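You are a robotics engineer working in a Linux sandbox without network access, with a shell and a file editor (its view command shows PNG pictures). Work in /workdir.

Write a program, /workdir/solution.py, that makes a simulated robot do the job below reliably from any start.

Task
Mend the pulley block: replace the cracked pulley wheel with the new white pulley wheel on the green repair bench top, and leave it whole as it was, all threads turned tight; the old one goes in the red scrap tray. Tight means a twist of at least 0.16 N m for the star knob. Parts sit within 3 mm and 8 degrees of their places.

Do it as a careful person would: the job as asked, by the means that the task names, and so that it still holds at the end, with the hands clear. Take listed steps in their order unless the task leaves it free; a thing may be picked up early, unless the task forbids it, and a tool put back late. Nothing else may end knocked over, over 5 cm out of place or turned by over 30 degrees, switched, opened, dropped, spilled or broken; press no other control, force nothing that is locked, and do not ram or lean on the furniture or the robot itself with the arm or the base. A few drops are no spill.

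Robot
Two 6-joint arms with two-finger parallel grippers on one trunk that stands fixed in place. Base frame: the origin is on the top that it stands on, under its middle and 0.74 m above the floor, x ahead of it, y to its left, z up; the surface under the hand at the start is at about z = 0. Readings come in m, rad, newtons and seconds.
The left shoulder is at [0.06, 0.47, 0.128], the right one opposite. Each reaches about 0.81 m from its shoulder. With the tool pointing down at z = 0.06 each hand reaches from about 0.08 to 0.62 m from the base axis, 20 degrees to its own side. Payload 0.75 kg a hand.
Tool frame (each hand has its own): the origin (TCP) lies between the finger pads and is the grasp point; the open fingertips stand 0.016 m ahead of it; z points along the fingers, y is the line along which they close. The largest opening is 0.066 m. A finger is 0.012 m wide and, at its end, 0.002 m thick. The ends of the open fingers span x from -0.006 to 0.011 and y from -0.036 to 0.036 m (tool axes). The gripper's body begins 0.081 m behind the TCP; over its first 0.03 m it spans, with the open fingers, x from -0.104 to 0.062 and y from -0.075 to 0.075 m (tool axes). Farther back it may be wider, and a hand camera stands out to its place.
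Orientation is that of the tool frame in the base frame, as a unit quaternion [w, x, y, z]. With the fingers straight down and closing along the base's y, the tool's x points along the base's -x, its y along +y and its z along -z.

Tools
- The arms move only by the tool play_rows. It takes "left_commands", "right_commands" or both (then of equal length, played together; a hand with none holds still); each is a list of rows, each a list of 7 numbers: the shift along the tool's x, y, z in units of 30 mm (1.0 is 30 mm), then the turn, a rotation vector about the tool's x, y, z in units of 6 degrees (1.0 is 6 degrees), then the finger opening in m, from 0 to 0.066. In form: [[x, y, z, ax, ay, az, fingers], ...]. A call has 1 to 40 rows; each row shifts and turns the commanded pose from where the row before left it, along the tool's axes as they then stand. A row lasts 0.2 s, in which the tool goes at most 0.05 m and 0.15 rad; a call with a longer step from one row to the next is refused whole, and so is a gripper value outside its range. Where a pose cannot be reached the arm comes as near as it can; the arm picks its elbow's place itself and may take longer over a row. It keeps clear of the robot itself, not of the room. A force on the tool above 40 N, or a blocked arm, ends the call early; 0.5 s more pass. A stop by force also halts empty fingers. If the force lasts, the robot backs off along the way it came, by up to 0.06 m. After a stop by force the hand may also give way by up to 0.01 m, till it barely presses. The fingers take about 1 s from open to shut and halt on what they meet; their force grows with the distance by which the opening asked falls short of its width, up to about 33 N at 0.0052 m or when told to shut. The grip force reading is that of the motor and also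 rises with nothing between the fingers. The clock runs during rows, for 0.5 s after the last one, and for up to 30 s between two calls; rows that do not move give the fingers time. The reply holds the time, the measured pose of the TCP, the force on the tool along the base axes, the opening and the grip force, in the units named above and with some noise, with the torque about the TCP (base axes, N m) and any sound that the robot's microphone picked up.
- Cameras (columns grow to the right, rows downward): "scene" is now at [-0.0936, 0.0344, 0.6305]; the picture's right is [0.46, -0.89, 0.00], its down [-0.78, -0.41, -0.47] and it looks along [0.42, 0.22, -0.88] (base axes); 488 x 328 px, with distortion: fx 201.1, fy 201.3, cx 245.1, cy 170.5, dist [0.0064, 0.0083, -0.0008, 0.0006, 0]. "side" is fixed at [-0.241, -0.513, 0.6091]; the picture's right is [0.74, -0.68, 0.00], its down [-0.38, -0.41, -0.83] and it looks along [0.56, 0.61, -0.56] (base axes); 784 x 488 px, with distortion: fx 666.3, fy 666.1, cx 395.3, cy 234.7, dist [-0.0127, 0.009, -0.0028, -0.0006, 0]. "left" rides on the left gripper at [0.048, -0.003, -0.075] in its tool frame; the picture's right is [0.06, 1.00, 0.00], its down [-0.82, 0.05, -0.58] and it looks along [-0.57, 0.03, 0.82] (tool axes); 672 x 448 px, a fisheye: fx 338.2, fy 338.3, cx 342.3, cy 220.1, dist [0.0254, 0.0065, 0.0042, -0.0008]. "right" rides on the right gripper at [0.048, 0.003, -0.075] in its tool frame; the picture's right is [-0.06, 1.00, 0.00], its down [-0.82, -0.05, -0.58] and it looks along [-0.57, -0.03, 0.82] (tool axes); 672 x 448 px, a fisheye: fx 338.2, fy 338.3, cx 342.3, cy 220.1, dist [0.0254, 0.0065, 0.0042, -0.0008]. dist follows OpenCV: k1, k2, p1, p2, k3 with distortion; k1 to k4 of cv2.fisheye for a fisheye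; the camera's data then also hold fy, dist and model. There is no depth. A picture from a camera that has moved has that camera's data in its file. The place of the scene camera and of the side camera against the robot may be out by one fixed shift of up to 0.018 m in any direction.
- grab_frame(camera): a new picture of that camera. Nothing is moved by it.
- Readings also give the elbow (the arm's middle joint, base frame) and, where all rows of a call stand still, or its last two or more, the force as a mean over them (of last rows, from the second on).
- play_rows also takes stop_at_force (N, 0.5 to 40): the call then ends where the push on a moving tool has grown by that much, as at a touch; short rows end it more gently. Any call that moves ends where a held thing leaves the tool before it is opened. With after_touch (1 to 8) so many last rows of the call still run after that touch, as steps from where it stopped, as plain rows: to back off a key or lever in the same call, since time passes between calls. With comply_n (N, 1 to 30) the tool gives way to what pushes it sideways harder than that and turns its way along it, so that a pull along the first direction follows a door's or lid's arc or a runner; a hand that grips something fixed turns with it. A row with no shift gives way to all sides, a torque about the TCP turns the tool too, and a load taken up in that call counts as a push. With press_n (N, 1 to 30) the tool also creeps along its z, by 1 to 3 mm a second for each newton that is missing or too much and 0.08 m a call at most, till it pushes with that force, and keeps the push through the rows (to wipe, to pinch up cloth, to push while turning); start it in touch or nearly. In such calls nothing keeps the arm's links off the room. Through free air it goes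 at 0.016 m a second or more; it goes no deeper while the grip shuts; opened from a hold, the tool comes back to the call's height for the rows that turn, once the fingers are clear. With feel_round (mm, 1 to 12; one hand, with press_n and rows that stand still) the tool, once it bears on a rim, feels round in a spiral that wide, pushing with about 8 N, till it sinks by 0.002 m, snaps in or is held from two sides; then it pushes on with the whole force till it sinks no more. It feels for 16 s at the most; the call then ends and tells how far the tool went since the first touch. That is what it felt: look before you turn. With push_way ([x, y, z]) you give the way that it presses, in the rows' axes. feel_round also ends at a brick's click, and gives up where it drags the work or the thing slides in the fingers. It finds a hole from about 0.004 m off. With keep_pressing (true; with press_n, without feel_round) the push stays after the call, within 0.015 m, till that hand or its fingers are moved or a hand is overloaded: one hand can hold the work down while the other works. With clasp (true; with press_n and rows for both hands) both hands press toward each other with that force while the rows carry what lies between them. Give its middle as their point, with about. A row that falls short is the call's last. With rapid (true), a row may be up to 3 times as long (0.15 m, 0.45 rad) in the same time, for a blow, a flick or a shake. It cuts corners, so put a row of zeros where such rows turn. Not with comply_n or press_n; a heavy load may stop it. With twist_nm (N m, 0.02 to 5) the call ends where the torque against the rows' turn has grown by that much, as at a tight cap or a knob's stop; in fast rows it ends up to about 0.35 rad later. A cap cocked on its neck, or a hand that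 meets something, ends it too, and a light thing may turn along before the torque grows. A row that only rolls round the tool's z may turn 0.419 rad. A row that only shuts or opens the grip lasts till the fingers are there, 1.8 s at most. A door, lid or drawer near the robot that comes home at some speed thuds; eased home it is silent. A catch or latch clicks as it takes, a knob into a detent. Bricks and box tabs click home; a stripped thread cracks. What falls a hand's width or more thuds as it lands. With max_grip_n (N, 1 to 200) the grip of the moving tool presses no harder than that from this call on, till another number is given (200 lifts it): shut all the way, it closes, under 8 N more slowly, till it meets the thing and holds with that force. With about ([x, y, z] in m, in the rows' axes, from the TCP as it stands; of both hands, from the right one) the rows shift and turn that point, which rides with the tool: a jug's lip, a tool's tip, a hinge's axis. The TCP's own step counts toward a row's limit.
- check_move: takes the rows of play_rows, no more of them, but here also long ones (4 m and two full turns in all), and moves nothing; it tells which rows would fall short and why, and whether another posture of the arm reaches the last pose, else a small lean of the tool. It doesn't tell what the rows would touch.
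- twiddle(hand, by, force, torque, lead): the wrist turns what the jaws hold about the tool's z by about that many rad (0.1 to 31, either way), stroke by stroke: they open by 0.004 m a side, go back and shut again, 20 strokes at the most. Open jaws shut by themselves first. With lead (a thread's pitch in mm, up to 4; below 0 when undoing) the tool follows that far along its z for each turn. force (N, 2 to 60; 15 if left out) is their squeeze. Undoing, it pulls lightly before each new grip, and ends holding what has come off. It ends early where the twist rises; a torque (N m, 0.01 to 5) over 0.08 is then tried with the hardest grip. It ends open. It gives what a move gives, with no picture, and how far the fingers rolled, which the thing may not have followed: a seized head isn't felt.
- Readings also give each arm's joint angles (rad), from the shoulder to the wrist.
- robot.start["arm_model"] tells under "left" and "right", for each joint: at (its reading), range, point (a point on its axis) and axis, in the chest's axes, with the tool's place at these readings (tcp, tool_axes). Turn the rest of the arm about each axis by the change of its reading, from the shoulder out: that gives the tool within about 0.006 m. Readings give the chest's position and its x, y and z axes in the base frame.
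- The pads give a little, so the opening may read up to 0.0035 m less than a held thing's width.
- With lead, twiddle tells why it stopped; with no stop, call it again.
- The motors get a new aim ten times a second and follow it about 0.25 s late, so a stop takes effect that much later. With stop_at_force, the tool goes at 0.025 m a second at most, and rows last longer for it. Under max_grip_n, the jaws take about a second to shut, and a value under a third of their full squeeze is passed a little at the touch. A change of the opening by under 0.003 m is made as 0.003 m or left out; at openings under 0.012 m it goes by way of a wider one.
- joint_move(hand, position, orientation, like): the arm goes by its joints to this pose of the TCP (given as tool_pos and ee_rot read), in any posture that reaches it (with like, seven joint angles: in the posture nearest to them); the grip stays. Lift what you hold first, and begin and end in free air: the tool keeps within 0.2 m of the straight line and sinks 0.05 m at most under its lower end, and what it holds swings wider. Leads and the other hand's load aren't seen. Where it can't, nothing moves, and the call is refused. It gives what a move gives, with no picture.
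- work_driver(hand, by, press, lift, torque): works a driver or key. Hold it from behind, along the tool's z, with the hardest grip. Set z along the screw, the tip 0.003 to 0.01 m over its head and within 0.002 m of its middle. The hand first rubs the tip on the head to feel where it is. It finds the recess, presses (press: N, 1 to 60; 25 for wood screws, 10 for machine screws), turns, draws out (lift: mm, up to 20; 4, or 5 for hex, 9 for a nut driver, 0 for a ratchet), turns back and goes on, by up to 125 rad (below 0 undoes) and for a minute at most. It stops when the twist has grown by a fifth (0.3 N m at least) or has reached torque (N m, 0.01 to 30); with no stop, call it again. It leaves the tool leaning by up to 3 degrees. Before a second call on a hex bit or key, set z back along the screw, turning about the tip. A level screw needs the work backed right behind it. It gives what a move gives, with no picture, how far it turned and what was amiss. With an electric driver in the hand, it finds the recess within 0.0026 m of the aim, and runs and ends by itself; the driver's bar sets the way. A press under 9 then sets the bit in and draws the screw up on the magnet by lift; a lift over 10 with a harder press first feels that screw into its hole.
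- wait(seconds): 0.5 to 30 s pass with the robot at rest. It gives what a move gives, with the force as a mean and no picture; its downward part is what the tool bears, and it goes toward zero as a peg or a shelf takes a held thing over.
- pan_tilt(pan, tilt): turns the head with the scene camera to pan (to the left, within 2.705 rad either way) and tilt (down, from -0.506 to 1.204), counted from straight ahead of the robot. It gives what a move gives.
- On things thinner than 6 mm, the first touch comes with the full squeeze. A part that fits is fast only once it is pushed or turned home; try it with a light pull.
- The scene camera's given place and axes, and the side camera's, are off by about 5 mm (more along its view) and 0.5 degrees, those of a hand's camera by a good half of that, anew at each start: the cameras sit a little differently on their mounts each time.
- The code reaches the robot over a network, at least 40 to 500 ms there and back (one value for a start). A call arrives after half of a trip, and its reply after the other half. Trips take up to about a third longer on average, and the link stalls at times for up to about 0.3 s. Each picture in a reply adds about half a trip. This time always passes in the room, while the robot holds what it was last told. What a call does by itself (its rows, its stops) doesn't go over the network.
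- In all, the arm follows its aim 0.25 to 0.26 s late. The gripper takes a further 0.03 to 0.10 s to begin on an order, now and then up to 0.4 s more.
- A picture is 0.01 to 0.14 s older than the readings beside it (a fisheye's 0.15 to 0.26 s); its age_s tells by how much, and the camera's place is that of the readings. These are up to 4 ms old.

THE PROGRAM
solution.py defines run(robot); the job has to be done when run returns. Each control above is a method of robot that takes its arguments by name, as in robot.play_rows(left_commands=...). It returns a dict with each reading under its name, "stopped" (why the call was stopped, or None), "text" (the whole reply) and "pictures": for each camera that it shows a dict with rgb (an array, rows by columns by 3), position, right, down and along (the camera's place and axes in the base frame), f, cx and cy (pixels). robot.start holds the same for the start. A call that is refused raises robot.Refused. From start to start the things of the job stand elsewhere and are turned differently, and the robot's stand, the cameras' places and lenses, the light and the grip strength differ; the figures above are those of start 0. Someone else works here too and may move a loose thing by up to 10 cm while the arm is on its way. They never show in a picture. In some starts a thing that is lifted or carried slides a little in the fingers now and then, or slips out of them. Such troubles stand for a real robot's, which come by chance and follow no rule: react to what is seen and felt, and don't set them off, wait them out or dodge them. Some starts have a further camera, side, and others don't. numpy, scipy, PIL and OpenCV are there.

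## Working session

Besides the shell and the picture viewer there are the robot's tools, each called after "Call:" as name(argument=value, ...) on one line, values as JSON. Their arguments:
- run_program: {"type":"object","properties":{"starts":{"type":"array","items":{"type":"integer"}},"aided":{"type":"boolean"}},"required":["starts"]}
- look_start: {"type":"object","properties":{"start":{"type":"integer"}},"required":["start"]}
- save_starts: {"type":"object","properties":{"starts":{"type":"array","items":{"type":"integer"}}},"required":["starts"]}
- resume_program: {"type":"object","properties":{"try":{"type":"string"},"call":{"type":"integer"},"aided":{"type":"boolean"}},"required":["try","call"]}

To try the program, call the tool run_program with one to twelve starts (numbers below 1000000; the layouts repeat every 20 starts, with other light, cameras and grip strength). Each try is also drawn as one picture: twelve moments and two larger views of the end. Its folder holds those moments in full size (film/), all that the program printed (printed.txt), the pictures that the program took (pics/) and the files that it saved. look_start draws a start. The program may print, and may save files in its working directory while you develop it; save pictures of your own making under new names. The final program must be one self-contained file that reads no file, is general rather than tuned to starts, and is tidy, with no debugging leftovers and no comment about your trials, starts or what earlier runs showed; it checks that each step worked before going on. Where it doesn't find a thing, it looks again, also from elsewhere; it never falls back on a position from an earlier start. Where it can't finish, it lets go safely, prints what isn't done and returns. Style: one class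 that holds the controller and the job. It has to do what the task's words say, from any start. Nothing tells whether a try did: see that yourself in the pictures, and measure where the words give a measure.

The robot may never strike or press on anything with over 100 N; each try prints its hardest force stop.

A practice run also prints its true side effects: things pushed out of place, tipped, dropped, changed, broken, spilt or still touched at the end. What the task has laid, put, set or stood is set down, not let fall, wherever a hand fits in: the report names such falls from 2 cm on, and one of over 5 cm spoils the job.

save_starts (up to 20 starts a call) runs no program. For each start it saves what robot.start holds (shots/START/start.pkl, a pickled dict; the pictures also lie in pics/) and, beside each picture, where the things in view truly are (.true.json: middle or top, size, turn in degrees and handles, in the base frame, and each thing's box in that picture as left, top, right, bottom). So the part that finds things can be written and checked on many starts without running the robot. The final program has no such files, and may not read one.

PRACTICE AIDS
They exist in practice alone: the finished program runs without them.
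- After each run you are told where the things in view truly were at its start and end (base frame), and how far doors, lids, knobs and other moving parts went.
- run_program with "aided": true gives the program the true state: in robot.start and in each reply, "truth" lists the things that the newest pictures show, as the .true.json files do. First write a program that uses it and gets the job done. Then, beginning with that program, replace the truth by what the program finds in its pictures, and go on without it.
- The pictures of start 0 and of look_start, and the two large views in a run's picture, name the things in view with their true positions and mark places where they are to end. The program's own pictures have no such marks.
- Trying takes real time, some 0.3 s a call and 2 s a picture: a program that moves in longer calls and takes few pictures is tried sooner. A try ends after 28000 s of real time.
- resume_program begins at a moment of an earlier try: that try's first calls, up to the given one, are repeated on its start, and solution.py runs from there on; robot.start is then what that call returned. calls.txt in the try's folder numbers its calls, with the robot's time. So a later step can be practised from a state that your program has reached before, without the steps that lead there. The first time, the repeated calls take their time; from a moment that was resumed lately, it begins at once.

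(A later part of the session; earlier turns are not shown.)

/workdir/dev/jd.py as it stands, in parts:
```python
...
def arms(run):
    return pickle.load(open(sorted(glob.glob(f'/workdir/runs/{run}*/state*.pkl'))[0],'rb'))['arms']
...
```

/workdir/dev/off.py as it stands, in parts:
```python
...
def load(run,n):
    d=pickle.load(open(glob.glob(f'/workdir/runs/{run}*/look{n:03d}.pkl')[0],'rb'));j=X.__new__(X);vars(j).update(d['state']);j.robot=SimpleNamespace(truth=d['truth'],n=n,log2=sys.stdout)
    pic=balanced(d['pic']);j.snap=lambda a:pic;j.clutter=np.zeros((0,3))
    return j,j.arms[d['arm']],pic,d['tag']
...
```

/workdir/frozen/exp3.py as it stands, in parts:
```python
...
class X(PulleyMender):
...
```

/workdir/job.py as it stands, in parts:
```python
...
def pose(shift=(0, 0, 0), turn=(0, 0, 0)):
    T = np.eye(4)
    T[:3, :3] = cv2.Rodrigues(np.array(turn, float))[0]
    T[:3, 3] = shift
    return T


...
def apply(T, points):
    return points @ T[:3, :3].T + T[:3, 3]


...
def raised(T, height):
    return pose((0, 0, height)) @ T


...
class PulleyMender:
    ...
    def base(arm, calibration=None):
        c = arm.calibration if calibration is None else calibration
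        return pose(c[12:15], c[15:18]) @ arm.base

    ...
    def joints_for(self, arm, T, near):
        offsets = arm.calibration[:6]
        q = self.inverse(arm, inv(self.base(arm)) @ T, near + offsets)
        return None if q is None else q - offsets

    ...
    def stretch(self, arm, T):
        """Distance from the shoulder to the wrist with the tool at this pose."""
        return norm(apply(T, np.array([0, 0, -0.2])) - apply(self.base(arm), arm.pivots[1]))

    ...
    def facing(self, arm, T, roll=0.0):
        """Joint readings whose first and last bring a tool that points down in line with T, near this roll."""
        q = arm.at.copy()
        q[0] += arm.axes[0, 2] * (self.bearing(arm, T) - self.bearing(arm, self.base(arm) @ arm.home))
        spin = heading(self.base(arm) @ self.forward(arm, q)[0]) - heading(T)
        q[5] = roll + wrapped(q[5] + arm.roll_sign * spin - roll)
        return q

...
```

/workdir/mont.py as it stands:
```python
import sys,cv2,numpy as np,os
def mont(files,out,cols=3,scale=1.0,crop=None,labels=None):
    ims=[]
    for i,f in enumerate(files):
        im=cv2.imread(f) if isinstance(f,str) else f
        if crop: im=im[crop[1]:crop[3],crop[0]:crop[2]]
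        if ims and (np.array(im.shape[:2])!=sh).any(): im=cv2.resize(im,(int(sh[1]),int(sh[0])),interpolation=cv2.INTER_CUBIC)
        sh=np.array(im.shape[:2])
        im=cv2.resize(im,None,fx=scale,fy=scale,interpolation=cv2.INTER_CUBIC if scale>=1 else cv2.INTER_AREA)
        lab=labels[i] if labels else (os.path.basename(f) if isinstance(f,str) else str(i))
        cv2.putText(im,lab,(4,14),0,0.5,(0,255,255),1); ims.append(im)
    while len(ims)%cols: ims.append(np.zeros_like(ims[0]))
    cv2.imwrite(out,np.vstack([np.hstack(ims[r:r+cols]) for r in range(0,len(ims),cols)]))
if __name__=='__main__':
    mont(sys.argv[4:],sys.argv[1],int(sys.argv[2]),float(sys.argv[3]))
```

```bash
cd /workdir; sed -n 1540,1880p job.py
```

```text
            G = pose(part.T[:3, 3] - before[:3, 3]) @ options[0]
            G = self.lined_up(part, G) if part.kind in YAW_SEARCH else G
            if norm(part.T[:3, 3] - before[:3, 3]) < 0.012 and self.has_room(part, [G]):
                return self.take(arm, part, G)
            options = self.grasps(arm, part.kind, part.T)
            if options and not self.has_room(part, options):
                self.bring_out(arm, part)
                self.search(part)
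        raise RuntimeError(f'the {part.label} does not stay in one place')

    @staticmethod
    def lined_up(part, G):
        """The grasp on a part whose heading is nearest to that of G."""
        grip = GRIPS[part.kind]
        steps = np.round((heading(G) - heading(part.T)) / grip.symmetry)
        return part.T @ pose(turn=(0, 0, steps * grip.symmetry)) @ grip.tool

    def above_seat(self, arm, part, top):
        """Takes the open hand over a part's seat, the fingertips above this height; gives the grasp there."""
        self.call_on(arm)
        arm.opening = GRIPS[part.kind].opening
        G = self.over_seat(arm, part) @ GRIPS[part.kind].tool
        self.travel(arm, raised(G, top + TIP + 0.012 - G[2, 3]))
        return G

    def visit(self, arm, part):
        """Looks at the axle of a part from above."""
        self.above_seat(arm, part, AXLE_TOP + 0.025 * part.lost)
        return self.see_plate(arm)

    def take_off(self, arm, part):
        """Takes a part off its axle."""
        if part.kind == 'knob':
            self.unscrew(arm, part)
        else:
            self.visit(arm, part)
            part.T = self.resting(part)
            self.take(arm, part, self.over_seat(arm, part) @ GRIPS[part.kind].tool)
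        self.plate_seen_by = None
        self.rise(arm, AXLE_TOP)

    def get(self, arm, part):
        """Gets a part into this hand, by way of the other hand and the bench if it is out of reach."""
        other = self.helper if arm is self.main else self.main
        if not self.reaches(arm, part):
            (self.take_off if part.seated else self.fetch)(other, part)
            self.park(other, arm)
        (self.take_off if part.seated else self.fetch)(arm, part)

    def thread_on(self, arm, T, nudge):
        """Brings the held part over the axle's end, in line with its seat T, and lowers it by a few millimetres."""
        over = pose((*nudge, AXLE_TOP - T[2, 3])) @ T
        self.rise(arm, AXLE_TOP - 0.004)
        self.settle(arm, self.hand_for(arm, raised(over, 0.004 + slack(arm.held))), 0.0025, 0.005)
        self.see_held(arm)
        self.settle(arm, self.hand_for(arm, raised(over, 0.004)), 0.0006, 0.002)
        for depth in (0.002, 0.005, 0.0065):
            error = self.move(arm, self.hand_for(arm, raised(over, -depth)), step=0.003, learn=False)[2]
            if depth + error > 0.004 or error < -0.003:
                break

    def fit(self, arm):
        """Puts the held part on its axle."""
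        part, T = arm.held, self.over_seat(arm, arm.held)
        self.travel(arm, self.hand_for(arm, raised(T, AXLE_TOP + 0.007 + slack(part) - T[2, 3])))
        self.plate_seen_by = None
        for nudge in NUDGES:
            self.thread_on(arm, T, nudge)
            self.see_held(arm)
            if self.where(part)[2, 3] < AXLE_TOP - 0.0028:
                break
        else:
            raise RuntimeError(f'the {part.label} did not go on its axle')
        self.set_down(arm, pose((*nudge / 2, 0)) @ T)
        part.seated = True
        self.let_go(arm, T[2, 3])
        if not self.is_seated(self.see_plate(arm), part):
            raise RuntimeError(f'the {part.label} is not seen in its place')

    # ---- knobs ----

    @staticmethod
    def rolled(arm):
        """How far the wrist is rolled, clockwise from above."""
        return arm.roll_sign * arm.q[5]

    def roll(self, arm, angle, start=None, **options):
        """Rolls the tool clockwise from above; before that, the fingers move and the command goes to this start."""
        count = int(np.ceil(abs(angle) / 0.41))
        rows = [arm.command] if abs(arm.width - arm.opening) > 0.01 and not arm.held else []
        rows += [] if start is None else [start]
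        start = rows[-1] if rows else arm.command
        rows += [start @ pose(turn=(0, 0, angle * (k + 1) / count)) for k in range(count)]
        return self.play(arm, rows, **options)

    def reach_knob(self, arm, part):
        """Lowers the open fingers round a knob on its axle."""
        part.T = pose(self.resting(part)[:3, 3], (0, 0, heading(part.T)))
        G = self.above_seat(arm, part, part.T[2, 3] + FACES['knob'].z1)
        if not self.locate(arm, part):
            part.seated, part.lost = False, True
            raise RuntimeError('a knob is not seen on its axle')
        self.lower_round(arm, part, self.lined_up(part, G))

    def wind_back(self, arm, part, way):
        """Lets go of a knob and rolls back by whole lobes, to where a stroke in this direction begins."""
        arm.opening = GRIPS['knob'].opening
        part.T = raised(part.T, self.resting(part)[2, 3] - part.T[2, 3])
        here, G = self.tool(arm), downward((part.T @ GRIPS['knob'].tool)[:3, 3], heading(self.tool(arm)))
        start = self.poised(arm, raised(G, np.clip(1.5 * (G[2, 3] - here[2, 3]), -0.004, 0.004)))
        self.roll(arm, -way * LOBE * np.floor((way * self.rolled(arm) + STROKE / 2 + 0.17) / LOBE), start, still=0)

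    def stroke(self, arm, part, angle, **options):
        """Grips a knob and turns it; tells whether it turned all the way."""
        arm.opening, before = 0 if arm.held else 0.028, self.rolled(arm)
        free = self.roll(arm, angle, still=1, max_grip_n=20 if arm.held else 15, **options)
        if arm.width < GRIPS['knob'].width - 0.003:
            raise RuntimeError('the fingers missed a knob')
        part.thread += self.rolled(arm) - before
        return free

    def is_fast(self, arm):
        """Whether the held knob resists a light pull."""
        level = self.tool(arm)
        friction = 150 * np.ptp(self.leads(arm, level)[:, 1])
        for pull in (0.005, 0.008, 0.011):
            risen = pull - self.move(arm, raised(level, pull), step=0.003, learn=False)[2]
            if -self.force(arm) > friction + 3:
                break
            if risen > 0.003:
                return False
        self.move(arm, level, learn=False, still=1)
        return True

    def unscrew(self, arm, part):
        """Undoes a knob and ends holding it; the fingers never open within a little of the thread's end."""
        self.reach_knob(arm, part)
        for _ in range(14):
            if part.thread > 0.7:
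                self.wind_back(arm, part, -1)
                angle = STROKE / 2 + self.rolled(arm)
                near_end = -1.5 < part.thread - angle < 0.9 and part.thread > 2
                self.stroke(arm, part, 1.5 - part.thread if near_end else -angle)
                continue
            part.T = raised(part.T, self.resting(part)[2, 3] - part.T[2, 3])
            self.close_on(arm, part)
            if not self.is_fast(arm):
                return
            part.thread, part.seated, arm.held = 0.5, True, None
            self.wind_back(arm, part, -1)
            self.stroke(arm, part, -np.pi, twist_nm=0.25)
        raise RuntimeError('a knob does not come off')

    def start_thread(self, arm):
        """Sets the held knob on its axle and turns it until its thread has caught."""
        part, T = arm.held, self.over_seat(arm, arm.held)
        self.travel(arm, self.hand_for(arm, raised(T, AXLE_TOP + 0.007 + slack(part) - T[2, 3])))
        self.plate_seen_by = None
        for nudge in NUDGES:
            self.rise(arm, AXLE_TOP - 0.004)
            self.roll(arm, -STROKE / 2 - self.rolled(arm), still=1)
            self.thread_on(arm, pose(T[:3, 3], (0, 0, heading(self.where(part)))), nudge)
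            if norm(part.in_hand[:2, 3]) > 0.003 or norm(part.in_hand[:2, 2]) > 0.07 or slack(part) < 0.011:
                raise RuntimeError('a knob sits askew in the fingers')
            part.thread = 0.0
            if self.stroke(arm, part, STROKE / 2 - self.rolled(arm), twist_nm=0.15) and self.is_fast(arm):
                part.T = pose((*self.where(part)[:2, 3] / 2 + T[:2, 3] / 2, self.resting(part)[2, 3]))
                part.seated, arm.held = True, None
                return
            self.roll(arm, -STROKE / 2 - self.rolled(arm), still=1, twist_nm=0.25)
        raise RuntimeError('the thread of a knob does not catch')

    def tighten(self, arm, part):
        """Runs a knob down, the fingers being round it, and turns it tight in small steps."""
        idle = []
        for _ in range(12):
            self.wind_back(arm, part, 1)
            angle = min(STROKE / 2 - self.rolled(arm), max(THREAD - 1.4 - part.thread, 0.05))
            if self.stroke(arm, part, angle, twist_nm=0.15) and angle > 3:
                idle.append(self.torque(arm))
                continue
            rest = min(np.median(idle), 0.15) if idle else 0.06
            while self.rolled(arm) < STROKE / 2 + 0.25 and part.thread < THREAD + 4 * np.pi:
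                self.stroke(arm, part, np.interp(self.torque(arm) - rest, [0.03, 0.06, 0.16], [0.2, 0.07, 0.045]))
                if self.torque(arm) > max(TIGHT, rest + 0.23):
                    return self.leave_knob(arm, part)
        raise RuntimeError('a knob does not get tight')

    def torque(self, arm):
        """The twist against a clockwise turn of the tool."""
        return self.reply[arm.name + '_ft_torque'][2]

    def leave_knob(self, arm, part):
        """Lets go of a tight knob and sees that it sits on its washer."""
        part.thread = THREAD
        part.T = pose((*part.T[:2, 3], part.seat[2, 3]), (0, 0, heading(self.tool(arm))))
        self.roll(arm, -0.03, still=1)
        self.grip(arm, GRIPS['knob'].opening)
        self.rise(arm, part.T[2, 3] + FACES['knob'].z1)
        if not self.locate(arm, part) or norm(part.T[:3, 3] - part.seat[:3, 3]) > 0.003:
            raise RuntimeError('a knob is not seen in its place')

    # ---- the job ----

    def prepare(self):
        """Finds everything, gets to know both arms and shares out the bench."""
        self.survey()
        ends = [downward((0, end * AXLE_Y, 0.13), 0) for end in (-1, 1)]
        self.main, self.helper = sorted(self.arms.values(), key=lambda arm: max(self.stretch(arm, T) for T in ends))
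        self.learn_arm(self.helper)
        self.learn_arm(self.main)
        self.end = max(self.brownness, key=self.brownness.get)
        if self.brownness[self.end] < 20 + 2 * self.brownness[-self.end]:
            raise RuntimeError('it is not clear which wheel is the cracked one')
        old = self.parts['wheel', self.end]
        old.kind, old.label, self.parts['new wheel'].seat = 'cracked', 'cracked wheel', old.seat
        self.share_bench()

    def share_bench(self):
        """Keeps a place free for passing parts from hand to hand, and one for each part that is laid aside."""
        self.exchange = []
        with suppress(RuntimeError):
            self.exchange = [self.free_spot(self.parts['wheel', self.end], [self.main, self.helper])]
        for name in ('cover', ('knob', -1), ('knob', 1), ('washer', -1), ('washer', 1), ('spacer', self.end)):
            self.parts[name].spot = self.free_spot(self.parts[name], [self.main])

    def lay_aside(self, part):
        if part.spot is not None:
            self.get(self.main, part)
            self.park(self.main)

    def scrap(self, part):
        tray = self.parts['tray']
        arm = max((self.main, self.helper), key=lambda arm: 2 * self.reaches(arm, tray) + self.reaches(arm, part))
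        self.get(arm, part)
        for _ in range(4):
            before, options = tray.T, self.grasps(arm, 'cracked', pose(tray.T[:3, 3] * [1, 1, 0] + [0, 0, TRAY_FLOOR]))
            if not options:
                raise RuntimeError('the tray is out of reach')
            self.call_on(arm)
            self.travel(arm, self.drawn_in(arm, raised(options[0], 0.05) @ pose((0.04, 0, 0)), 0.585))
            if not self.locate(arm, tray, 0.13):
                self.search(tray)
            elif norm(tray.T[:3, 3] - before[:3, 3]) < 0.035:
                break
        else:
            raise RuntimeError('the tray does not stay in one place')
        T = pose((*tray.T[:2, 3], TRAY_FLOOR), (0, 0, heading(options[0])))
        self.settle(arm, self.hand_for(arm, raised(T, 0.042)), 0.003, 0.004)
        self.see_held(arm)
        self.set_down(arm, T)
        self.let_go(arm, TRAY_FLOOR)
        if not self.locate(arm, part) or abs(apply(inv(tray.T), part.T[:3, 3])[:2]).max() > 0.035:
            raise RuntimeError('the cracked wheel is not seen in the tray')

    def put_back(self, part):
        arm = self.main
        if part.seated and part.kind == 'knob' and part.thread > np.pi:
            self.reach_knob(arm, part)
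            return self.tighten(arm, part)
        if part.seated and part.kind != 'knob':
            return
        if self.plate_seen_by is not arm and not part.seated:
            self.visit(arm, part)
        self.get(arm, part)
        if part.kind != 'knob':
            return self.fit(arm)
        self.start_thread(arm)
        self.tighten(arm, part)

    def free_hands(self):
        """Draws both hands clear of what they were at, and puts down what they hold."""
        for arm in self.arms.values():
            if not arm.held:
                self.grip(arm, min(OPEN, max(arm.width + 0.015, 0.036)))
            over_block = (abs(self.tool(arm)[:2, 3]) < [0.07, 0.13]).all()
            self.rise(arm, 0.108 if over_block and not arm.held else AXLE_TOP if over_block else 0.035)
            if arm.held:
                (self.tip_out if arm.held.lost else self.park)(arm)

    def persist(self, step, *part):
        """Does a step; where it goes wrong, gets back to known ground and tries again."""
        for attempt in range(6):
            try:
                if attempt:
                    self.free_hands()
                for missing in [p for p in self.parts.values() if p.lost]:
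                    self.search(missing)
                return step(*part)
            except (RuntimeError, self.robot.Refused) as trouble:
                print(f'Trying again, because {trouble}.')
        raise RuntimeError('that went wrong six times')

    def steps(self):
        far, parts = -self.main.side, self.parts
        outer = [parts[kind, end] for kind in ('knob', 'washer') for end in (far, -far)]
        inner = [parts['cover'], parts['spacer', self.end]]
        return ([('take off', self.lay_aside, part) for part in outer + inner]
                + [('scrap', self.scrap, parts['wheel', self.end])]
                + [('fit', self.put_back, part) for part in [parts['new wheel'], *inner[::-1], *outer[2:], *outer[:2]]])

    def mend(self):
        undone = ['the whole job']
        try:
            self.persist(self.prepare)
            steps = self.steps()
            undone = [f'{verb} the {part.label}' for verb, _, part in steps]
            for _, step, part in steps:
                self.persist(step, part)
                undone.pop(0)
            self.call_on(None)
        except (RuntimeError, self.robot.Refused) as trouble:
            print(f"Stopped, because {trouble}. Not done: {', '.join(undone) or 'moving the arms away'}.")
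            self.let_be()

    def let_be(self):
        """Leaves nothing in the hands, and the hands clear; what finds no free place is put down where it is."""
        with suppress(RuntimeError, self.robot.Refused):
            self.free_hands()
        try:
            for arm in (arm for arm in self.arms.values() if arm.held):
                T = stood_up(self.where(arm.held), arm.held.kind)
                floor = support(self.solids([arm.held]), T[:3, 3])
                with suppress(RuntimeError):
                    self.move(arm, raised(self.tool(arm), floor - T[2, 3]), step=0.008, stop_at_force=15)
                self.lose(arm)
            self.free_hands()
            self.call_on(None)
        except (RuntimeError, self.robot.Refused) as trouble:
            print(f'The hands are not clear, because {trouble}.')


def run(robot):
    PulleyMender(robot).mend()
```

```bash
cd /workdir; ls runs/032_start129 | head -30; tail -40 runs/032_start129/log.txt | cut -c1-220
```

```text
calls.txt
film
film.png
joints.pkl
log.txt
look006.pkl
look008.pkl
look010.pkl
look012.pkl
look014.pkl
look017.pkl
look019.pkl
look021.pkl
look023.pkl
look025.pkl
look027.pkl
look053.pkl
look059.pkl
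look061.pkl
look086.pkl
look092.pkl
look094.pkl
look104.pkl
look106.pkl
look108.pkl
look110.pkl
look112.pkl
look114.pkl
look127.pkl
look129.pkl
  187 FREE HANDS
  190 SEARCH spacer
  192 plate [0.04 1.15 2.35] [0.69]
  192 FOUND spacer seated [  0.37 -41.79  45.98] [([-2, 45, 51], 0), ([-2, -41, 51], 0)]
  194 plate [0.01 0.89 3.3 ] [0.59, 0.73]
  198 gripped spacer [ 4.36  0.   20.  ] tcp [  0.06 -46.56  66.  ] w 0.0192 F [-1.5, 3.3, -0.1] q6 -0.33
  201 held spacer [ 4.14  0.13 19.39] change [ 0.22  0.13  0.61 -0.    2.89  0.  ] foot [ 63.36 233.83  39.47] [0.87]
  203 set down -0.1 tcp [ 69.78 233.05  19.33] w 0.0192 F [0.6, -0.1, 4.6] q6 0.67
  207 locate spacer True [ 64.98 232.34   0.2 ] change [-0.76 -0.78  0.2  -2.34] [0.69, 0.7, 0.0, 0.0]
  207 CHECKPOINT 6 lay_aside ['spacer'] clock 437.4 wall 818
  207 MISPLACED tray [ -79.93 -202.97    0.  ] -> [-144.01 -181.15    0.  ]
  210 plate [0.25 0.42 3.65] [0.65]
  216 gripped cracked wheel [ 4.27  0.   18.29] tcp [  0.22 -38.47  46.3 ] w 0.0572 F [-1.4, -4.1, 0.0] q6 -0.36
  217 DROP cracked wheel 99
  218 LOST cracked wheel [-45.74 -98.5   92.27] stopped: the held thing left the tool (test)
  218 FREE HANDS
  221 SEARCH cracked wheel
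  228 places 3 [[-108.0, -72.0, 16.0], [-25.0, -187.0, 4.0]]
  234 LYING cracked views 3 overlap 0.93 middle [-108.37  -69.78    8.2 ] tilt 0 az 0 low 0.0 cpu 0.2 TRUTH [([-110, -68, 10], 180)]
  234 stands True [0.81, 0.87, 0.82]
  234 FOUND cracked wheel  [-108.55  -69.89   -1.15] [([-110, -68, 10], 180)]
  237 locate cracked wheel True [-107.98  -70.13   -0.98] change [ 0.57 -0.24  0.17  0.  ] [0.93]
  240 gripped cracked wheel [ 4.28  0.   18.25] tcp [-108.12  -65.63   17.28] w 0.058 F [-0.2, 0.5, -0.4] q6 0.1
  242 locate tray False [-144.01 -181.15    0.  ] change [0. 0. 0. 0.] [0.0]
  242 SEARCH tray
  248 places 3 [[-41.0, -212.0, 4.0], [-113.0, -253.0, 22.0], [-36.0, -129.0, 4.0]]
  254 LYING tray views 3 overlap 0.79 middle [ -81.35 -202.57   16.  ] tilt 0 az 0 low 3.0 cpu 0.4 TRUTH [([-83, -202, 17], 0)]
  254 stands True [0.94, 0.87, 0.73]
  254 FOUND tray  [ -79.16 -204.63   -0.72] [([-83, -202, 17], 0)]
  256 locate tray True [ -81.68 -207.62   -0.32] change [-2.52 -2.98  0.4   1.8 ] [0.58]
  258 held cracked wheel [ 3.9  -0.08 16.86] change [ 0.38 -0.08  1.4  -0.   -2.19 -0.  ] foot [ -80.5  -205.89   48.26] [0.96]
  260 set down 0.1 tcp [ -81.39 -203.2    20.93] w 0.058 F [-0.3, 0.2, 7.2] q6 -0.04
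  264 locate cracked wheel True [ -82.04 -207.23    2.7 ] change [ 0.39 -0.25 -1.3  -0.  ] [0.9]
  264 CHECKPOINT 7 scrap ['cracked wheel'] clock 555.9 wall 1019
  267 plate [-0.33  0.58  3.83] [0.86]
  267 FREE HANDS
  270 FREE HANDS
  272 FREE HANDS
  274 FREE HANDS
  276 FREE HANDS
```

```bash
cd /workdir; cat dev/drop.py; cat dev/exp3.py; cat dev/off.py; cat solution.py
```

```text
"""practice only: opens the fingers in mid-carry to exercise the recovery"""
from exp3 import *
class Dropper(Spy):
    plan=None;origin=None
    def play_rows(s,**a):
        key=next(k for k in a if 'commands' in k);rows=a[key];arm=s.j.arms[key[:-9]]
        if s.plan is not None and s.origin is not None and arm.held and s.armed():
            T=arm.command
            for k,r in enumerate(rows):
                T=T@pose(np.array(r[:3])*0.03,np.radians(np.array(r[3:6])*6))
                if norm(T[:3,3]-s.origin)>s.plan:
                    s.j.p('DROP',arm.held.label,round(s.plan*1e3));s.plan=None;w=min(0.066,arm.width+0.009)
                    a[key]=[list(r) for r in rows[:k]]+[[*r[:6],w] for r in (list(rows[k:k+2])+[[0]*7]*3)[:3]]
                    r=dict(Spy.__getattr__(s,'play_rows')(**a));r['stopped']='stopped: the held thing left the tool (test)';r[key[:-9]+'_width']=0.0
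                    return r
        return Spy.__getattr__(s,'play_rows')(**a)
    def armed(s):
        names=[sys._getframe(k).f_code.co_name for k in range(2,9)]
        return ('rise' in names or 'travel' in names) and 'rest' not in names
class D(X):
    def close_on(j,a,p):
        super().close_on(a,p);j.robot.origin=a.command[:3,3].copy()
def dsetup(robot,cls=D):
    robot=Dropper(robot);j=cls(robot);j.t0=time.time();robot.j=j;return j
def dresume(robot,path):
    j=resume(robot,path,D);j.robot=Dropper(robot,j.robot.n);j.robot.j=j;return j
def drops(j,which,seed,low=0.035,high=0.07,last=99):
    rng=np.random.default_rng(seed)
    for i,(_,step,part) in list(enumerate(j.steps()))[j.done:last]:
        j.robot.origin=None;j.robot.plan=rng.uniform(low,high) if i in which else None
        j.persist(step,part)
    j.call_on(None)
def lresume(robot,run,look,st):
    j=dresume(robot,f'{run}/state{st:03d}.pkl');vars(j).update(pickle.load(open(f'/workdir/runs/{run}/look{look:03d}.pkl','rb'))['state']);j.robot.n=look;return j
def guarded(f):
    def run(robot):
        try: f(robot)
        except RuntimeError as e: print('GAVE UP',str(e)[:100])
    return run
def misplace(j,part,rng):
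    """practice only: the part is believed to be up to 10 cm from where it is"""
    pts=j.obstacles([part])
    for _ in range(60):
        a=rng.uniform(0,6.28);T=pose(rng.uniform(0.06,0.1)*np.array([np.cos(a),np.sin(a),0]))@part.T@pose(turn=(0,0,rng.uniform(-.4,.4)))
        old,part.T=part.T,T
        if part_clearance(T,part.kind,pts)>0.01 and any(j.reaches(a,part) for a in j.arms.values()):
            j.p('MISPLACED',part.label,old[:3,3]*1e3,'->',T[:3,3]*1e3);return
        part.T=old
def trial(j,seed,pdrop,pmove,low=0.035,high=0.085,last=99):
    rng=np.random.default_rng(seed);which=rng.random(14)<pdrop;moved=rng.random(14)<pmove;plans=rng.uniform(low,high,14)
    for i,(verb,step,part) in list(enumerate(j.steps()))[j.done:last]:
        j.robot.origin=None;j.robot.plan=plans[i] if which[i] else None
        if verb=='scrap' and pmove: misplace(j,j.parts['tray'],rng)
        if verb=='fit' and moved[i]: misplace(j,part,rng)
        j.persist(step,part)
    j.call_on(None);print('DONE')
from dbg import *
import time,job
NAMES=dict(knob='star knob',washer='thick washer',cover='cover plate',wheel='white pulley',cracked='cracked',tray='scrap tray',spacer='spacer')
_bp=job.best_pose;_fr=job.fit_rims
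SH=[]
def fr(*a):
    r=_fr(*a);SH.append(round(float(r[1]),2));return r
job.fit_rims=fr
def sh():
    r=SH[:];SH.clear();return r
_lp=job.lying_pose;_lk=job.likely_places;J=[]
def lp(views,kind,place):
    t=time.process_time();T,o=_lp(views,kind,place);j=J[0]
    j.p('LYING',kind,'views',len(views),'overlap %.2f'%o,'middle',apply(T,middle(kind))*1e3,'tilt %.0f'%np.degrees(np.arccos(T[2,2])),'az %.0f'%np.degrees(np.arctan2(T[1,2],T[0,2])),'low %.1f'%(stood_up(T,kind)[2,3]*1e3),'cpu %.1f'%(time.process_time()-t),'TRUTH',j.truths(kind));return T,o
def lk(views,kind,c,half,bare):
    r=_lk(views,kind,c,half,bare)
    if half>0.1: J[0].p('places',len(views),np.round(np.array(r)*1e3).tolist())
    return r
job.lying_pose=lp;job.likely_places=lk
class X(PulleyMender):
    def truths(j,kind):
        return [(np.round(apply(j.base(j.main),np.array(t['centre']))*1e3).astype(int).tolist(),t['tilt']) for t in j.robot.truth or [] if NAMES[kind] in t['name'] and 'centre' in t]
    def upright_pose(j,*a): sh();r=super().upright_pose(*a);j.p('stands',r is not None,sh());return r
    def has_room(j,p,g):
        r=super().has_room(p,g)
        if not r: j.p('NO ROOM',p.label,p.T[:3,3]*1e3)
        return r
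    def stray_grasp(j,a,p):
        r=super().stray_grasp(a,p);j.p('stray room %.1f'%(r[1]*1e3));return r
    def drag_out(j,a,p):
        m=j.move
        def mv(*k,**o): e=m(*k,**o);j.show(a,'drag move');return e
        j.move=mv
        try: super().drag_out(a,p)
        finally: del j.move
        j.p('dragged',p.T[:3,3]*1e3)
    def pick_stray(j,a,p,G):
        try: super().pick_stray(a,p,G)
        finally: j.show(a,'picked stray, lean %.0f'%np.degrees(np.arccos(-j.tool(a)[2,2])))
    def tip_out(j,a):
        super().tip_out(a);j.show(a,'tipped out, lean %.0f'%np.degrees(np.arccos(-j.tool(a)[2,2])))
    def p(j,*a): print(' ',j.robot.n,*a,file=j.robot.log2,flush=True)
    def snap(j,a):
        J[:]=[j]
        raw=j.robot.grab_frame(camera=a.name)['pictures'][a.name];tag=':'.join(f for f in (sys._getframe(k).f_code.co_name for k in (2,3,4,5)))
        pickle.dump(dict(pic=raw,state={k:v for k,v in state(j).items() if k not in('spots','clutter')},tag=tag,arm=a.name,truth=j.robot.truth),open(f'look{j.robot.n:03d}.pkl','wb'))
        return balanced(raw)
    def persist(j,step,*part):
        super().persist(step,*part);j.done=getattr(j,'done',-1)+1
        pickle.dump(state(j),open(f'state{j.robot.n:03d}.pkl','wb'));j.p('CHECKPOINT',j.done,step.__name__,[p.label for p in part],'clock',j.reply['clock'],'wall',round(time.time()-j.t0))
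    def play(j,a,commands,*k,**o):
        q0=a.q;lead=j.leads(a,j.tool(a));c0=j.inverse(a,a.command,a.q)
        try: return super().play(a,commands,*k,**o)
        finally:
            path=[];q=q0
            for C in commands:
                q=j.inverse(a,C,q if q is not None else a.q);path.append(q)
            tag=':'.join(sys._getframe(i).f_code.co_name for i in (1,2,3))
            pickle.dump(dict(n=j.robot.n,arm=a.name,q0=q0,c0=c0,path=path,q=a.q,lead=lead,tag=tag,held=a.held and a.held.kind,F=j.reply[a.name+'_force'],M=j.reply[a.name+'_ft_torque'],tool=j.tool(a),still=k[0] if k else o.get('still',2),w=a.width,t=j.reply['clock']),j.robot.jl);j.robot.jl.flush()
    def show(j,a,tag=''): j.p(tag,'tcp',j.tool(a)[:3,3]*1e3,'w',a.width,'F',j.reply[a.name+'_force'],'q6',round(a.q[5],2))
    def see_block(j,a,pic):
        b=j.tool(a);ok=super().see_block(a,pic);j.p('block',a.name,ok,gap(j.tool(a),b)*1e3);return ok
    def see_plate(j,a):
        v=super().see_plate(a);j.p('plate',twist(j.parts['plate'].T)[[0,1,5]]*1e3,sh());return v
    def see_held(j,a):
        b=a.held.in_hand;v=super().see_held(a);j.p('held',a.held.label,a.held.in_hand[:3,3]*1e3,'change',twist(inv(b)@a.held.in_hand)*1e3,'foot',j.where(a.held)[:3,3]*1e3,sh());return v
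    def locate(j,a,p,*k):
        b=p.T;ok=super().locate(a,p,*k);j.p('locate',p.label,ok,p.T[:3,3]*1e3,'change',gap(p.T,b)[[0,1,2,5]]*1e3,sh());return ok
    def is_bare(j,*a):
        r=super().is_bare(*a)
        if not r: j.p('NOT BARE')
        return r
    def search(j,p):
        J[:]=[j];j.p('SEARCH',p.label)
        try: super().search(p)
        except RuntimeError as e: j.p('SEARCH FAILED',e,j.truths(p.kind));raise
        j.p('FOUND',p.label,'seated' if p.seated else '',p.T[:3,3]*1e3,j.truths(p.kind))
    def overview(j,*a):
        v=super().overview(*a);pickle.dump(dict(view=v,truth=j.robot.truth),open(f'scene{j.robot.n:03d}.pkl','wb')) if j.robot.n>20 else 0;return v
    def lose(j,a): j.p('LOST',a.held.label,j.where(a.held)[:3,3]*1e3,j.reply['stopped']);return super().lose(a)
    def free_hands(j): j.p('FREE HANDS');super().free_hands()
    def set_down(j,a,T):
        super().set_down(a,T);j.show(a,'set down %.1f'%((j.where(a.held)[2,3]-T[2,3])*1e3))
    def thread_on(j,a,T,n):
        super().thread_on(a,T,n);j.show(a,'threaded %.1f %s'%((AXLE_TOP-j.where(a.held)[2,3])*1e3,n*1e3))
    def fit(j,a): super().fit(a);j.p('seat share',sh())
    def close_on(j,a,p):
        try: super().close_on(a,p)
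        finally: j.show(a,'gripped %s %s'%(p.label,None if p.in_hand is None else p.in_hand[:3,3]*1e3))
    def is_fast(j,a):
        z=j.tool(a)[2,3];m=j.move
        def mv(*k,**o): e=m(*k,**o);j.p('pull error',round(e[2]*1e3,1),'F',j.force(a));return e
        j.move=mv
        try: r=super().is_fast(a)
        finally: del j.move
        j.p('fast',r);return r
    def stroke(j,a,p,angle,**o):
        r=super().stroke(a,p,angle,**o);j.p('stroke %.2f'%angle,r,'turns %.2f'%(p.thread/6.283),'off',(j.tool(a)[:3,3]-(p.T@GRIPS['knob'].tool)[:3,3])*1e3,'w',a.width,'Fz',j.force(a),'Tz',j.torque(a));return r
def setup(robot,cls=X):
    robot=Spy(robot);j=cls(robot);j.t0=time.time();return j
def resume(robot,path,cls=X):
    n=int(path[-7:-4]);robot=Spy(robot,n);j=cls.__new__(cls);vars(j).update(pickle.load(open('/workdir/runs/'+path,'rb')));j.robot=robot;j.t0=time.time();return j
def go_on(j,last=99):
    for _,step,part in j.steps()[j.done:last]: j.persist(step,part)
    j.call_on(None)
from exp3 import *
from mont import mont
import glob,job
class Part:
    lost=False;thread=THREAD;label=property(lambda s:s.kind)
job.Part=Part
def load(run,n):
    d=pickle.load(open(glob.glob(f'/workdir/runs/{run}*/look{n:03d}.pkl')[0],'rb'));j=X.__new__(X);vars(j).update(d['state']);j.robot=SimpleNamespace(truth=d['truth'],n=n,log2=sys.stdout)
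    pic=balanced(d['pic']);j.snap=lambda a:pic;j.clutter=np.zeros((0,3))
    return j,j.arms[d['arm']],pic,d['tag']
def ov(v,solids,z=4,half=70,c=None):
    P,_=rims(solids,v.solids,v.camera[:3,3]);p=project(v.pic,apply(inv(v.camera),P));p=p[inside(p,v.hidden)]
    c=np.clip(((p.mean(0) if len(p) else np.array([336,224])) if c is None else np.array(c)).astype(int),half,np.array([672,448])-half);im=v.pic['rgb'].clip(0,255)[c[1]-half:c[1]+half,c[0]-half:c[0]+half,::-1]
    im=cv2.resize((255*(im/255)**.7).astype(np.uint8),None,fx=z,fy=z,interpolation=cv2.INTER_CUBIC)
    for q in p: cv2.circle(im,tuple(np.rint((q-c+half+.5)*z-.5).astype(int)),1,(255,0,255),-1)
    return im
import sys; sys.path[:0]=['/workdir/frozen']
import job
sys.path[1:1]=['/workdir/dev']
from drop import *
@guarded
def run(robot):
    seed=int(abs(robot.start['left_tool_pos'][0])*1e4)
    j=dsetup(robot);j.persist(j.prepare)
    trial(j,seed,0.6,0.15,0.025,0.1)
```

```bash
cd /workdir/dev; cat > t_129.py <<'EOF'
from off import *
import glob
f=sorted(glob.glob('/workdir/runs/032_start129/state*.pkl'))[-1];print(f)
j=X.__new__(X);vars(j).update(pickle.load(open(f,'rb')))
p=j.parts['new wheel'];print(p.T[:3,3],apply(j.base(j.main),np.zeros(3)),j.main.name)
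for a in j.arms.values():
    print(a.name,'base pos',apply(inv(j.base(a)),p.T[:3,3]),'limits',a.limits.round(2).tolist(),'at',a.at)
    grip=GRIPS['wheel']
    for turn in np.arange(0,6.28,np.pi/4):
        G=raised(p.T@pose(turn=(0,0,turn))@grip.tool,0.04)
        seed=j.facing(a,G);q=j.joints_for(a,G,seed)
        print(round(turn,2),'stretch %.3f'%j.stretch(a,G),seed.round(2),None if q is None else q.round(2))
EOF
python t_129.py; cat ../runs/032_start129/printed.txt | tail; grep -n "new wheel" ../runs/032_start129/log.txt | head
```

```text
/workdir/runs/032_start129/state264.pkl
[-0.13  0.28 -0.  ] [-0.25 -0.06  0.  ] left
left base pos [ 0.12  0.33 -0.  ] limits [[-3.05, 3.05], [-1.82, 1.22], [0.03, 3.11], [-3.05, 3.05], [-1.83, 2.2], [-3.05, 3.05]] at [0.88 0.12 1.34 0.   1.7  0.87]
0.0 stretch 0.197 [1.15 0.12 1.34 0.   1.7  1.15] [ 1.15 -0.55  2.68 -0.02  1.02  1.21]
0.79 stretch 0.194 [1.15 0.12 1.34 0.   1.7  1.93] [ 1.15 -0.57  2.69 -0.02  1.03  2.  ]
1.57 stretch 0.193 [1.16 0.12 1.34 0.   1.7  2.73] [ 1.17 -0.58  2.69 -0.02  1.03  2.8 ]
2.36 stretch 0.193 [ 1.18  0.12  1.34  0.    1.7  -2.75] [ 1.19 -0.58  2.69 -0.02  1.03 -2.68]
3.14 stretch 0.194 [ 1.2   0.12  1.34  0.    1.7  -1.95] [ 1.2  -0.57  2.69 -0.02  1.03 -1.88]
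3.93 stretch 0.197 [ 1.2   0.12  1.34  0.    1.7  -1.16] [ 1.2  -0.55  2.68 -0.02  1.02 -1.09]
4.71 stretch 0.198 [ 1.18  0.12  1.34  0.    1.7  -0.39] [ 1.19 -0.54  2.67 -0.02  1.02 -0.32]
5.5 stretch 0.198 [1.16 0.12 1.34 0.   1.7  0.38] [ 1.17 -0.54  2.67 -0.02  1.02  0.44]
right base pos [ 0.12  0.33 -0.  ] limits [[-3.05, 3.05], [-1.82, 1.22], [0.03, 3.11], [-3.05, 3.05], [-1.83, 2.2], [-3.05, 3.05]] at [0.92 0.34 1.1  0.   1.72 0.91]
0.0 stretch 0.818 [1.49 0.34 1.1  0.   1.72 1.49] None
0.79 stretch 0.820 [1.5  0.34 1.1  0.   1.72 0.71] None
1.57 stretch 0.821 [ 1.5   0.34  1.1   0.    1.72 -0.07] None
2.36 stretch 0.820 [ 1.5   0.34  1.1   0.    1.72 -0.85] None
3.14 stretch 0.817 [ 1.5   0.34  1.1   0.    1.72 -1.64] None
3.93 stretch 0.814 [ 1.5   0.34  1.1   0.    1.72 -2.42] None
4.71 stretch 0.814 [1.5  0.34 1.1  0.   1.72 3.07] None
5.5 stretch 0.815 [1.49 0.34 1.1  0.   1.72 2.28] None
Trying again, because the washer slipped out of the fingers.
Trying again, because the spacer slipped out of the fingers.
Trying again, because the cracked wheel slipped out of the fingers.
Trying again, because the new wheel is out of reach of the right arm.
Trying again, because the new wheel is out of reach of the right arm.
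Trying again, because the new wheel is out of reach of the right arm.
Trying again, because the new wheel is out of reach of the right arm.
Trying again, because the new wheel is out of reach of the right arm.
Trying again, because the new wheel is out of reach of the right arm.
GAVE UP that went wrong six times
```

```bash
cd /workdir; ls shots | head -30; cat dev/dbg.py; cat dev/fake.py
```

```text
0
1
10
11
12
13
14
15
16
17
18
19
2
3
4
5
6
7
8
9
import sys,pickle,time,copy,numpy as np,cv2
sys.path[:0]=['/workdir','/workdir/dev']
from job import *
np.set_printoptions(precision=2,suppress=True,linewidth=200)
class Spy:
    """counts calls, keeps texts"""
    def __init__(s,robot,n=0): s.r=robot;s.n=n;s.start=robot.start;s.Refused=robot.Refused;s.truth=None;s.log=open('texts.txt','w');s.log2=open('log.txt','w');s.jl=open('joints.pkl','wb')
    def __getattr__(s,k):
        f=getattr(s.r,k)
        def g(**a):
            r=f(**a);s.n+=1
            if 'truth' in r: s.truth=r['truth']
            t=[l for l in r['text'].split('\n') if not l.startswith(('left_','right_','chest','head','clock','taken','truth')) and 'joints allow' not in l]
            s.log.write(f"{s.n} {k} {({x:y for x,y in a.items() if 'commands' not in x})} t={r.get('clock')} stopped={r['stopped']} {t}\n");s.log.flush()
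            return r
        return g
def state(j): return {k:v for k,v in vars(j).items() if k not in('robot',) and not callable(v)}
def draw(pic,Tc,solids,edges=None,z=2,box=None):
    im=cv2.resize(pic['rgb'][:,:,::-1],None,fx=z,fy=z,interpolation=cv2.INTER_CUBIC);o=Tc[:3,3]
    for s in solids:
        X,t=outline(s,o,0.001);dist=np.linalg.norm(X-o,axis=1);d,w=cast(solids,o,(X-o)/dist[:,None])
        for p in project(pic,apply(inv(Tc),X[d>dist-0.0005])): 
            u,v=np.rint((p+.5)*z-.5).astype(int)
            if 0<=u<im.shape[1] and 0<=v<im.shape[0]: im[v:v+1+(z>2),u:u+1+(z>2)]=(255,0,255)
    if edges is not None:
        for p in edges.pixels: cv2.circle(im,tuple(np.rint((p+.5)*z-.5).astype(int)),1,(0,255,255),-1)
    return im if box is None else im[box[1]*z:box[3]*z,box[0]*z:box[2]*z]
# offline check of the planning on the saved starts
from dbg import *
import time
class R:
    Refused=Exception
    def __init__(s,n): s.start=pickle.load(open(f'/workdir/shots/{n}/start.pkl','rb'))
    def pan_tilt(s,**k): return s.start
    def grab_frame(s,camera): return s.start
ims=[]
for n in map(int,sys.argv[1:]):
    j=PulleyMender(R(n));j.call_on=lambda a:None
    try: j.survey()
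    except RuntimeError as e: print(n,e);continue
    t0=time.time()
    ends = [downward((0, end * AXLE_Y, 0.13), 0) for end in (-1, 1)]
    m,h=sorted(j.arms.values(), key=lambda arm: max(j.stretch(arm, T) for T in ends));P=j.parts;far=-m.side
    P['wheel',-1].kind='cracked';j.main,j.helper,j.end=m,h,-1;P['new wheel'].seat=P['wheel',-1].seat;out=[]
    try: j.share_bench()
    except RuntimeError as e: out.append('PLAN '+str(e))
    t1=time.time()-t0
    for k in(('knob',far),('knob',-far),('washer',far),('washer',-far),'cover',('spacer',-1)):
        try: P[k].T=j.free_spot(P[k],[m]);P[k].seated=False;P[k].spot=None
        except RuntimeError: out.append(f'no room {k}')
    need=[not any(j.reaches(a,P['wheel',-1]) and j.reaches(a,P['tray']) for a in (m,h)),not j.reaches(m,P['new wheel'])]
    for k in (('wheel',-1),'new wheel'):
        try: out.append(np.round(j.free_spot(P[k],[m,h])[:2,3]*1e3))
        except RuntimeError: out.append(f'no room {k}')
    print(n,m.name,'need',need,[np.round(T[:2,3]*1e3) for T in j.exchange],out,round(t1,1),flush=True)
    im=np.full((330,360,3),255,np.uint8);px=lambda p:(int(180-p[1]*500),int(160-p[0]*500))
    for p in j.spots: cv2.circle(im,px(p),0,(0,200,0),1)
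    for p in j.obstacles(): cv2.circle(im,px(p),1,(int(min(255,p[2]*2000)),0,int(max(0,255-p[2]*2000))),-1)
    for T in j.exchange: cv2.circle(im,px(T[:3,3]),14,(0,0,0),1)
    cv2.putText(im,str(n),(5,20),0,.7,(0,0,0),2);ims.append(im)
ims+=[ims[0]*0]*(-len(ims)%5)
cv2.imwrite('/workdir/view/a.png',np.vstack([np.hstack(ims[i:i+5]) for i in range(0,len(ims),5)]))
```

```bash
cd /workdir; python - <<'EOF'
import json,glob,numpy as np
for n in range(20):
    things={}
    for f in glob.glob(f'shots/{n}/pics/*.true.json'):
        d=json.load(open(f))
        for t in (d if isinstance(d,list) else d.get('things',d)):
            if isinstance(t,dict): things[t['name']]=t
    out=[]
    for k,t in things.items():
        c=t.get('centre') or t.get('middle') or t.get('top')
        if ('white pulley' in k or 'tray' in k) and c is not None:
            c=np.array(c);out.append((k[:22],np.round(c[:2],3).tolist(),round(min(np.hypot(c[0]-.06,c[1]-s*.47) for s in(1,-1)),3),round(np.hypot(*c[:2]),3)))
    print(n,[o for o in out if o[1][0]!=0.25])
EOF
```

```text
0 [('white pulley wheel', [0.175, 0.279], np.float64(0.223), np.float64(0.329)), ('red scrap tray', [0.174, -0.145], np.float64(0.344), np.float64(0.226))]
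1 [('white pulley wheel', [0.351, 0.064], np.float64(0.5), np.float64(0.357)), ('red scrap tray', [0.135, -0.131], np.float64(0.347), np.float64(0.188))]
2 [('white pulley wheel', [0.154, 0.154], np.float64(0.33), np.float64(0.218)), ('red scrap tray', [0.134, -0.154], np.float64(0.325), np.float64(0.204))]
3 [('white pulley wheel', [0.368, 0.028], np.float64(0.539), np.float64(0.369)), ('red scrap tray', [0.343, -0.144], np.float64(0.432), np.float64(0.372))]
4 [('white pulley wheel', [0.231, 0.201], np.float64(0.319), np.float64(0.306)), ('red scrap tray', [0.32, -0.211], np.float64(0.367), np.float64(0.383))]
5 [('white pulley wheel', [0.085, 0.223], np.float64(0.248), np.float64(0.239)), ('red scrap tray', [0.22, -0.137], np.float64(0.369), np.float64(0.259))]
6 [('white pulley wheel', [0.338, 0.063], np.float64(0.493), np.float64(0.344)), ('red scrap tray', [0.381, -0.168], np.float64(0.441), np.float64(0.416))]
7 [('white pulley wheel', [0.239, 0.262], np.float64(0.274), np.float64(0.355)), ('red scrap tray', [0.347, -0.186], np.float64(0.404), np.float64(0.394))]
8 [('white pulley wheel', [0.287, 0.356], np.float64(0.254), np.float64(0.457)), ('red scrap tray', [0.149, -0.088], np.float64(0.392), np.float64(0.173))]
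9 [('white pulley wheel', [0.114, 0.335], np.float64(0.145), np.float64(0.354)), ('red scrap tray', [0.169, -0.146], np.float64(0.342), np.float64(0.223))]
10 [('white pulley wheel', [0.363, 0.075], np.float64(0.498), np.float64(0.371)), ('red scrap tray', [0.186, -0.157], np.float64(0.337), np.float64(0.243))]
11 [('white pulley wheel', [0.132, 0.271], np.float64(0.212), np.float64(0.301)), ('red scrap tray', [0.303, -0.102], np.float64(0.441), np.float64(0.32))]
12 [('white pulley wheel', [0.243, 0.276], np.float64(0.267), np.float64(0.368)), ('red scrap tray', [0.182, -0.147], np.float64(0.345), np.float64(0.234))]
13 [('white pulley wheel', [0.125, 0.037], np.float64(0.438), np.float64(0.13)), ('red scrap tray', [0.287, -0.265], np.float64(0.306), np.float64(0.391))]
14 [('white pulley wheel', [0.184, 0.261], np.float64(0.243), np.float64(0.319)), ('red scrap tray', [0.254, -0.143], np.float64(0.38), np.float64(0.291))]
15 [('white pulley wheel', [0.115, 0.176], np.float64(0.299), np.float64(0.21)), ('red scrap tray', [0.256, -0.242], np.float64(0.301), np.float64(0.352))]
16 [('white pulley wheel', [0.168, 0.225], np.float64(0.268), np.float64(0.281)), ('red scrap tray', [0.212, -0.184], np.float64(0.324), np.float64(0.281))]
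17 [('white pulley wheel', [0.251, 0.299], np.float64(0.256), np.float64(0.39)), ('red scrap tray', [0.303, -0.159], np.float64(0.395), np.float64(0.342))]
18 [('white pulley wheel', [0.151, 0.051], np.float64(0.429), np.float64(0.159)), ('red scrap tray', [0.163, -0.184], np.float64(0.304), np.float64(0.246))]
19 [('white pulley wheel', [0.336, 0.299], np.float64(0.325), np.float64(0.45)), ('red scrap tray', [0.132, -0.128], np.float64(0.349), np.float64(0.184))]
```

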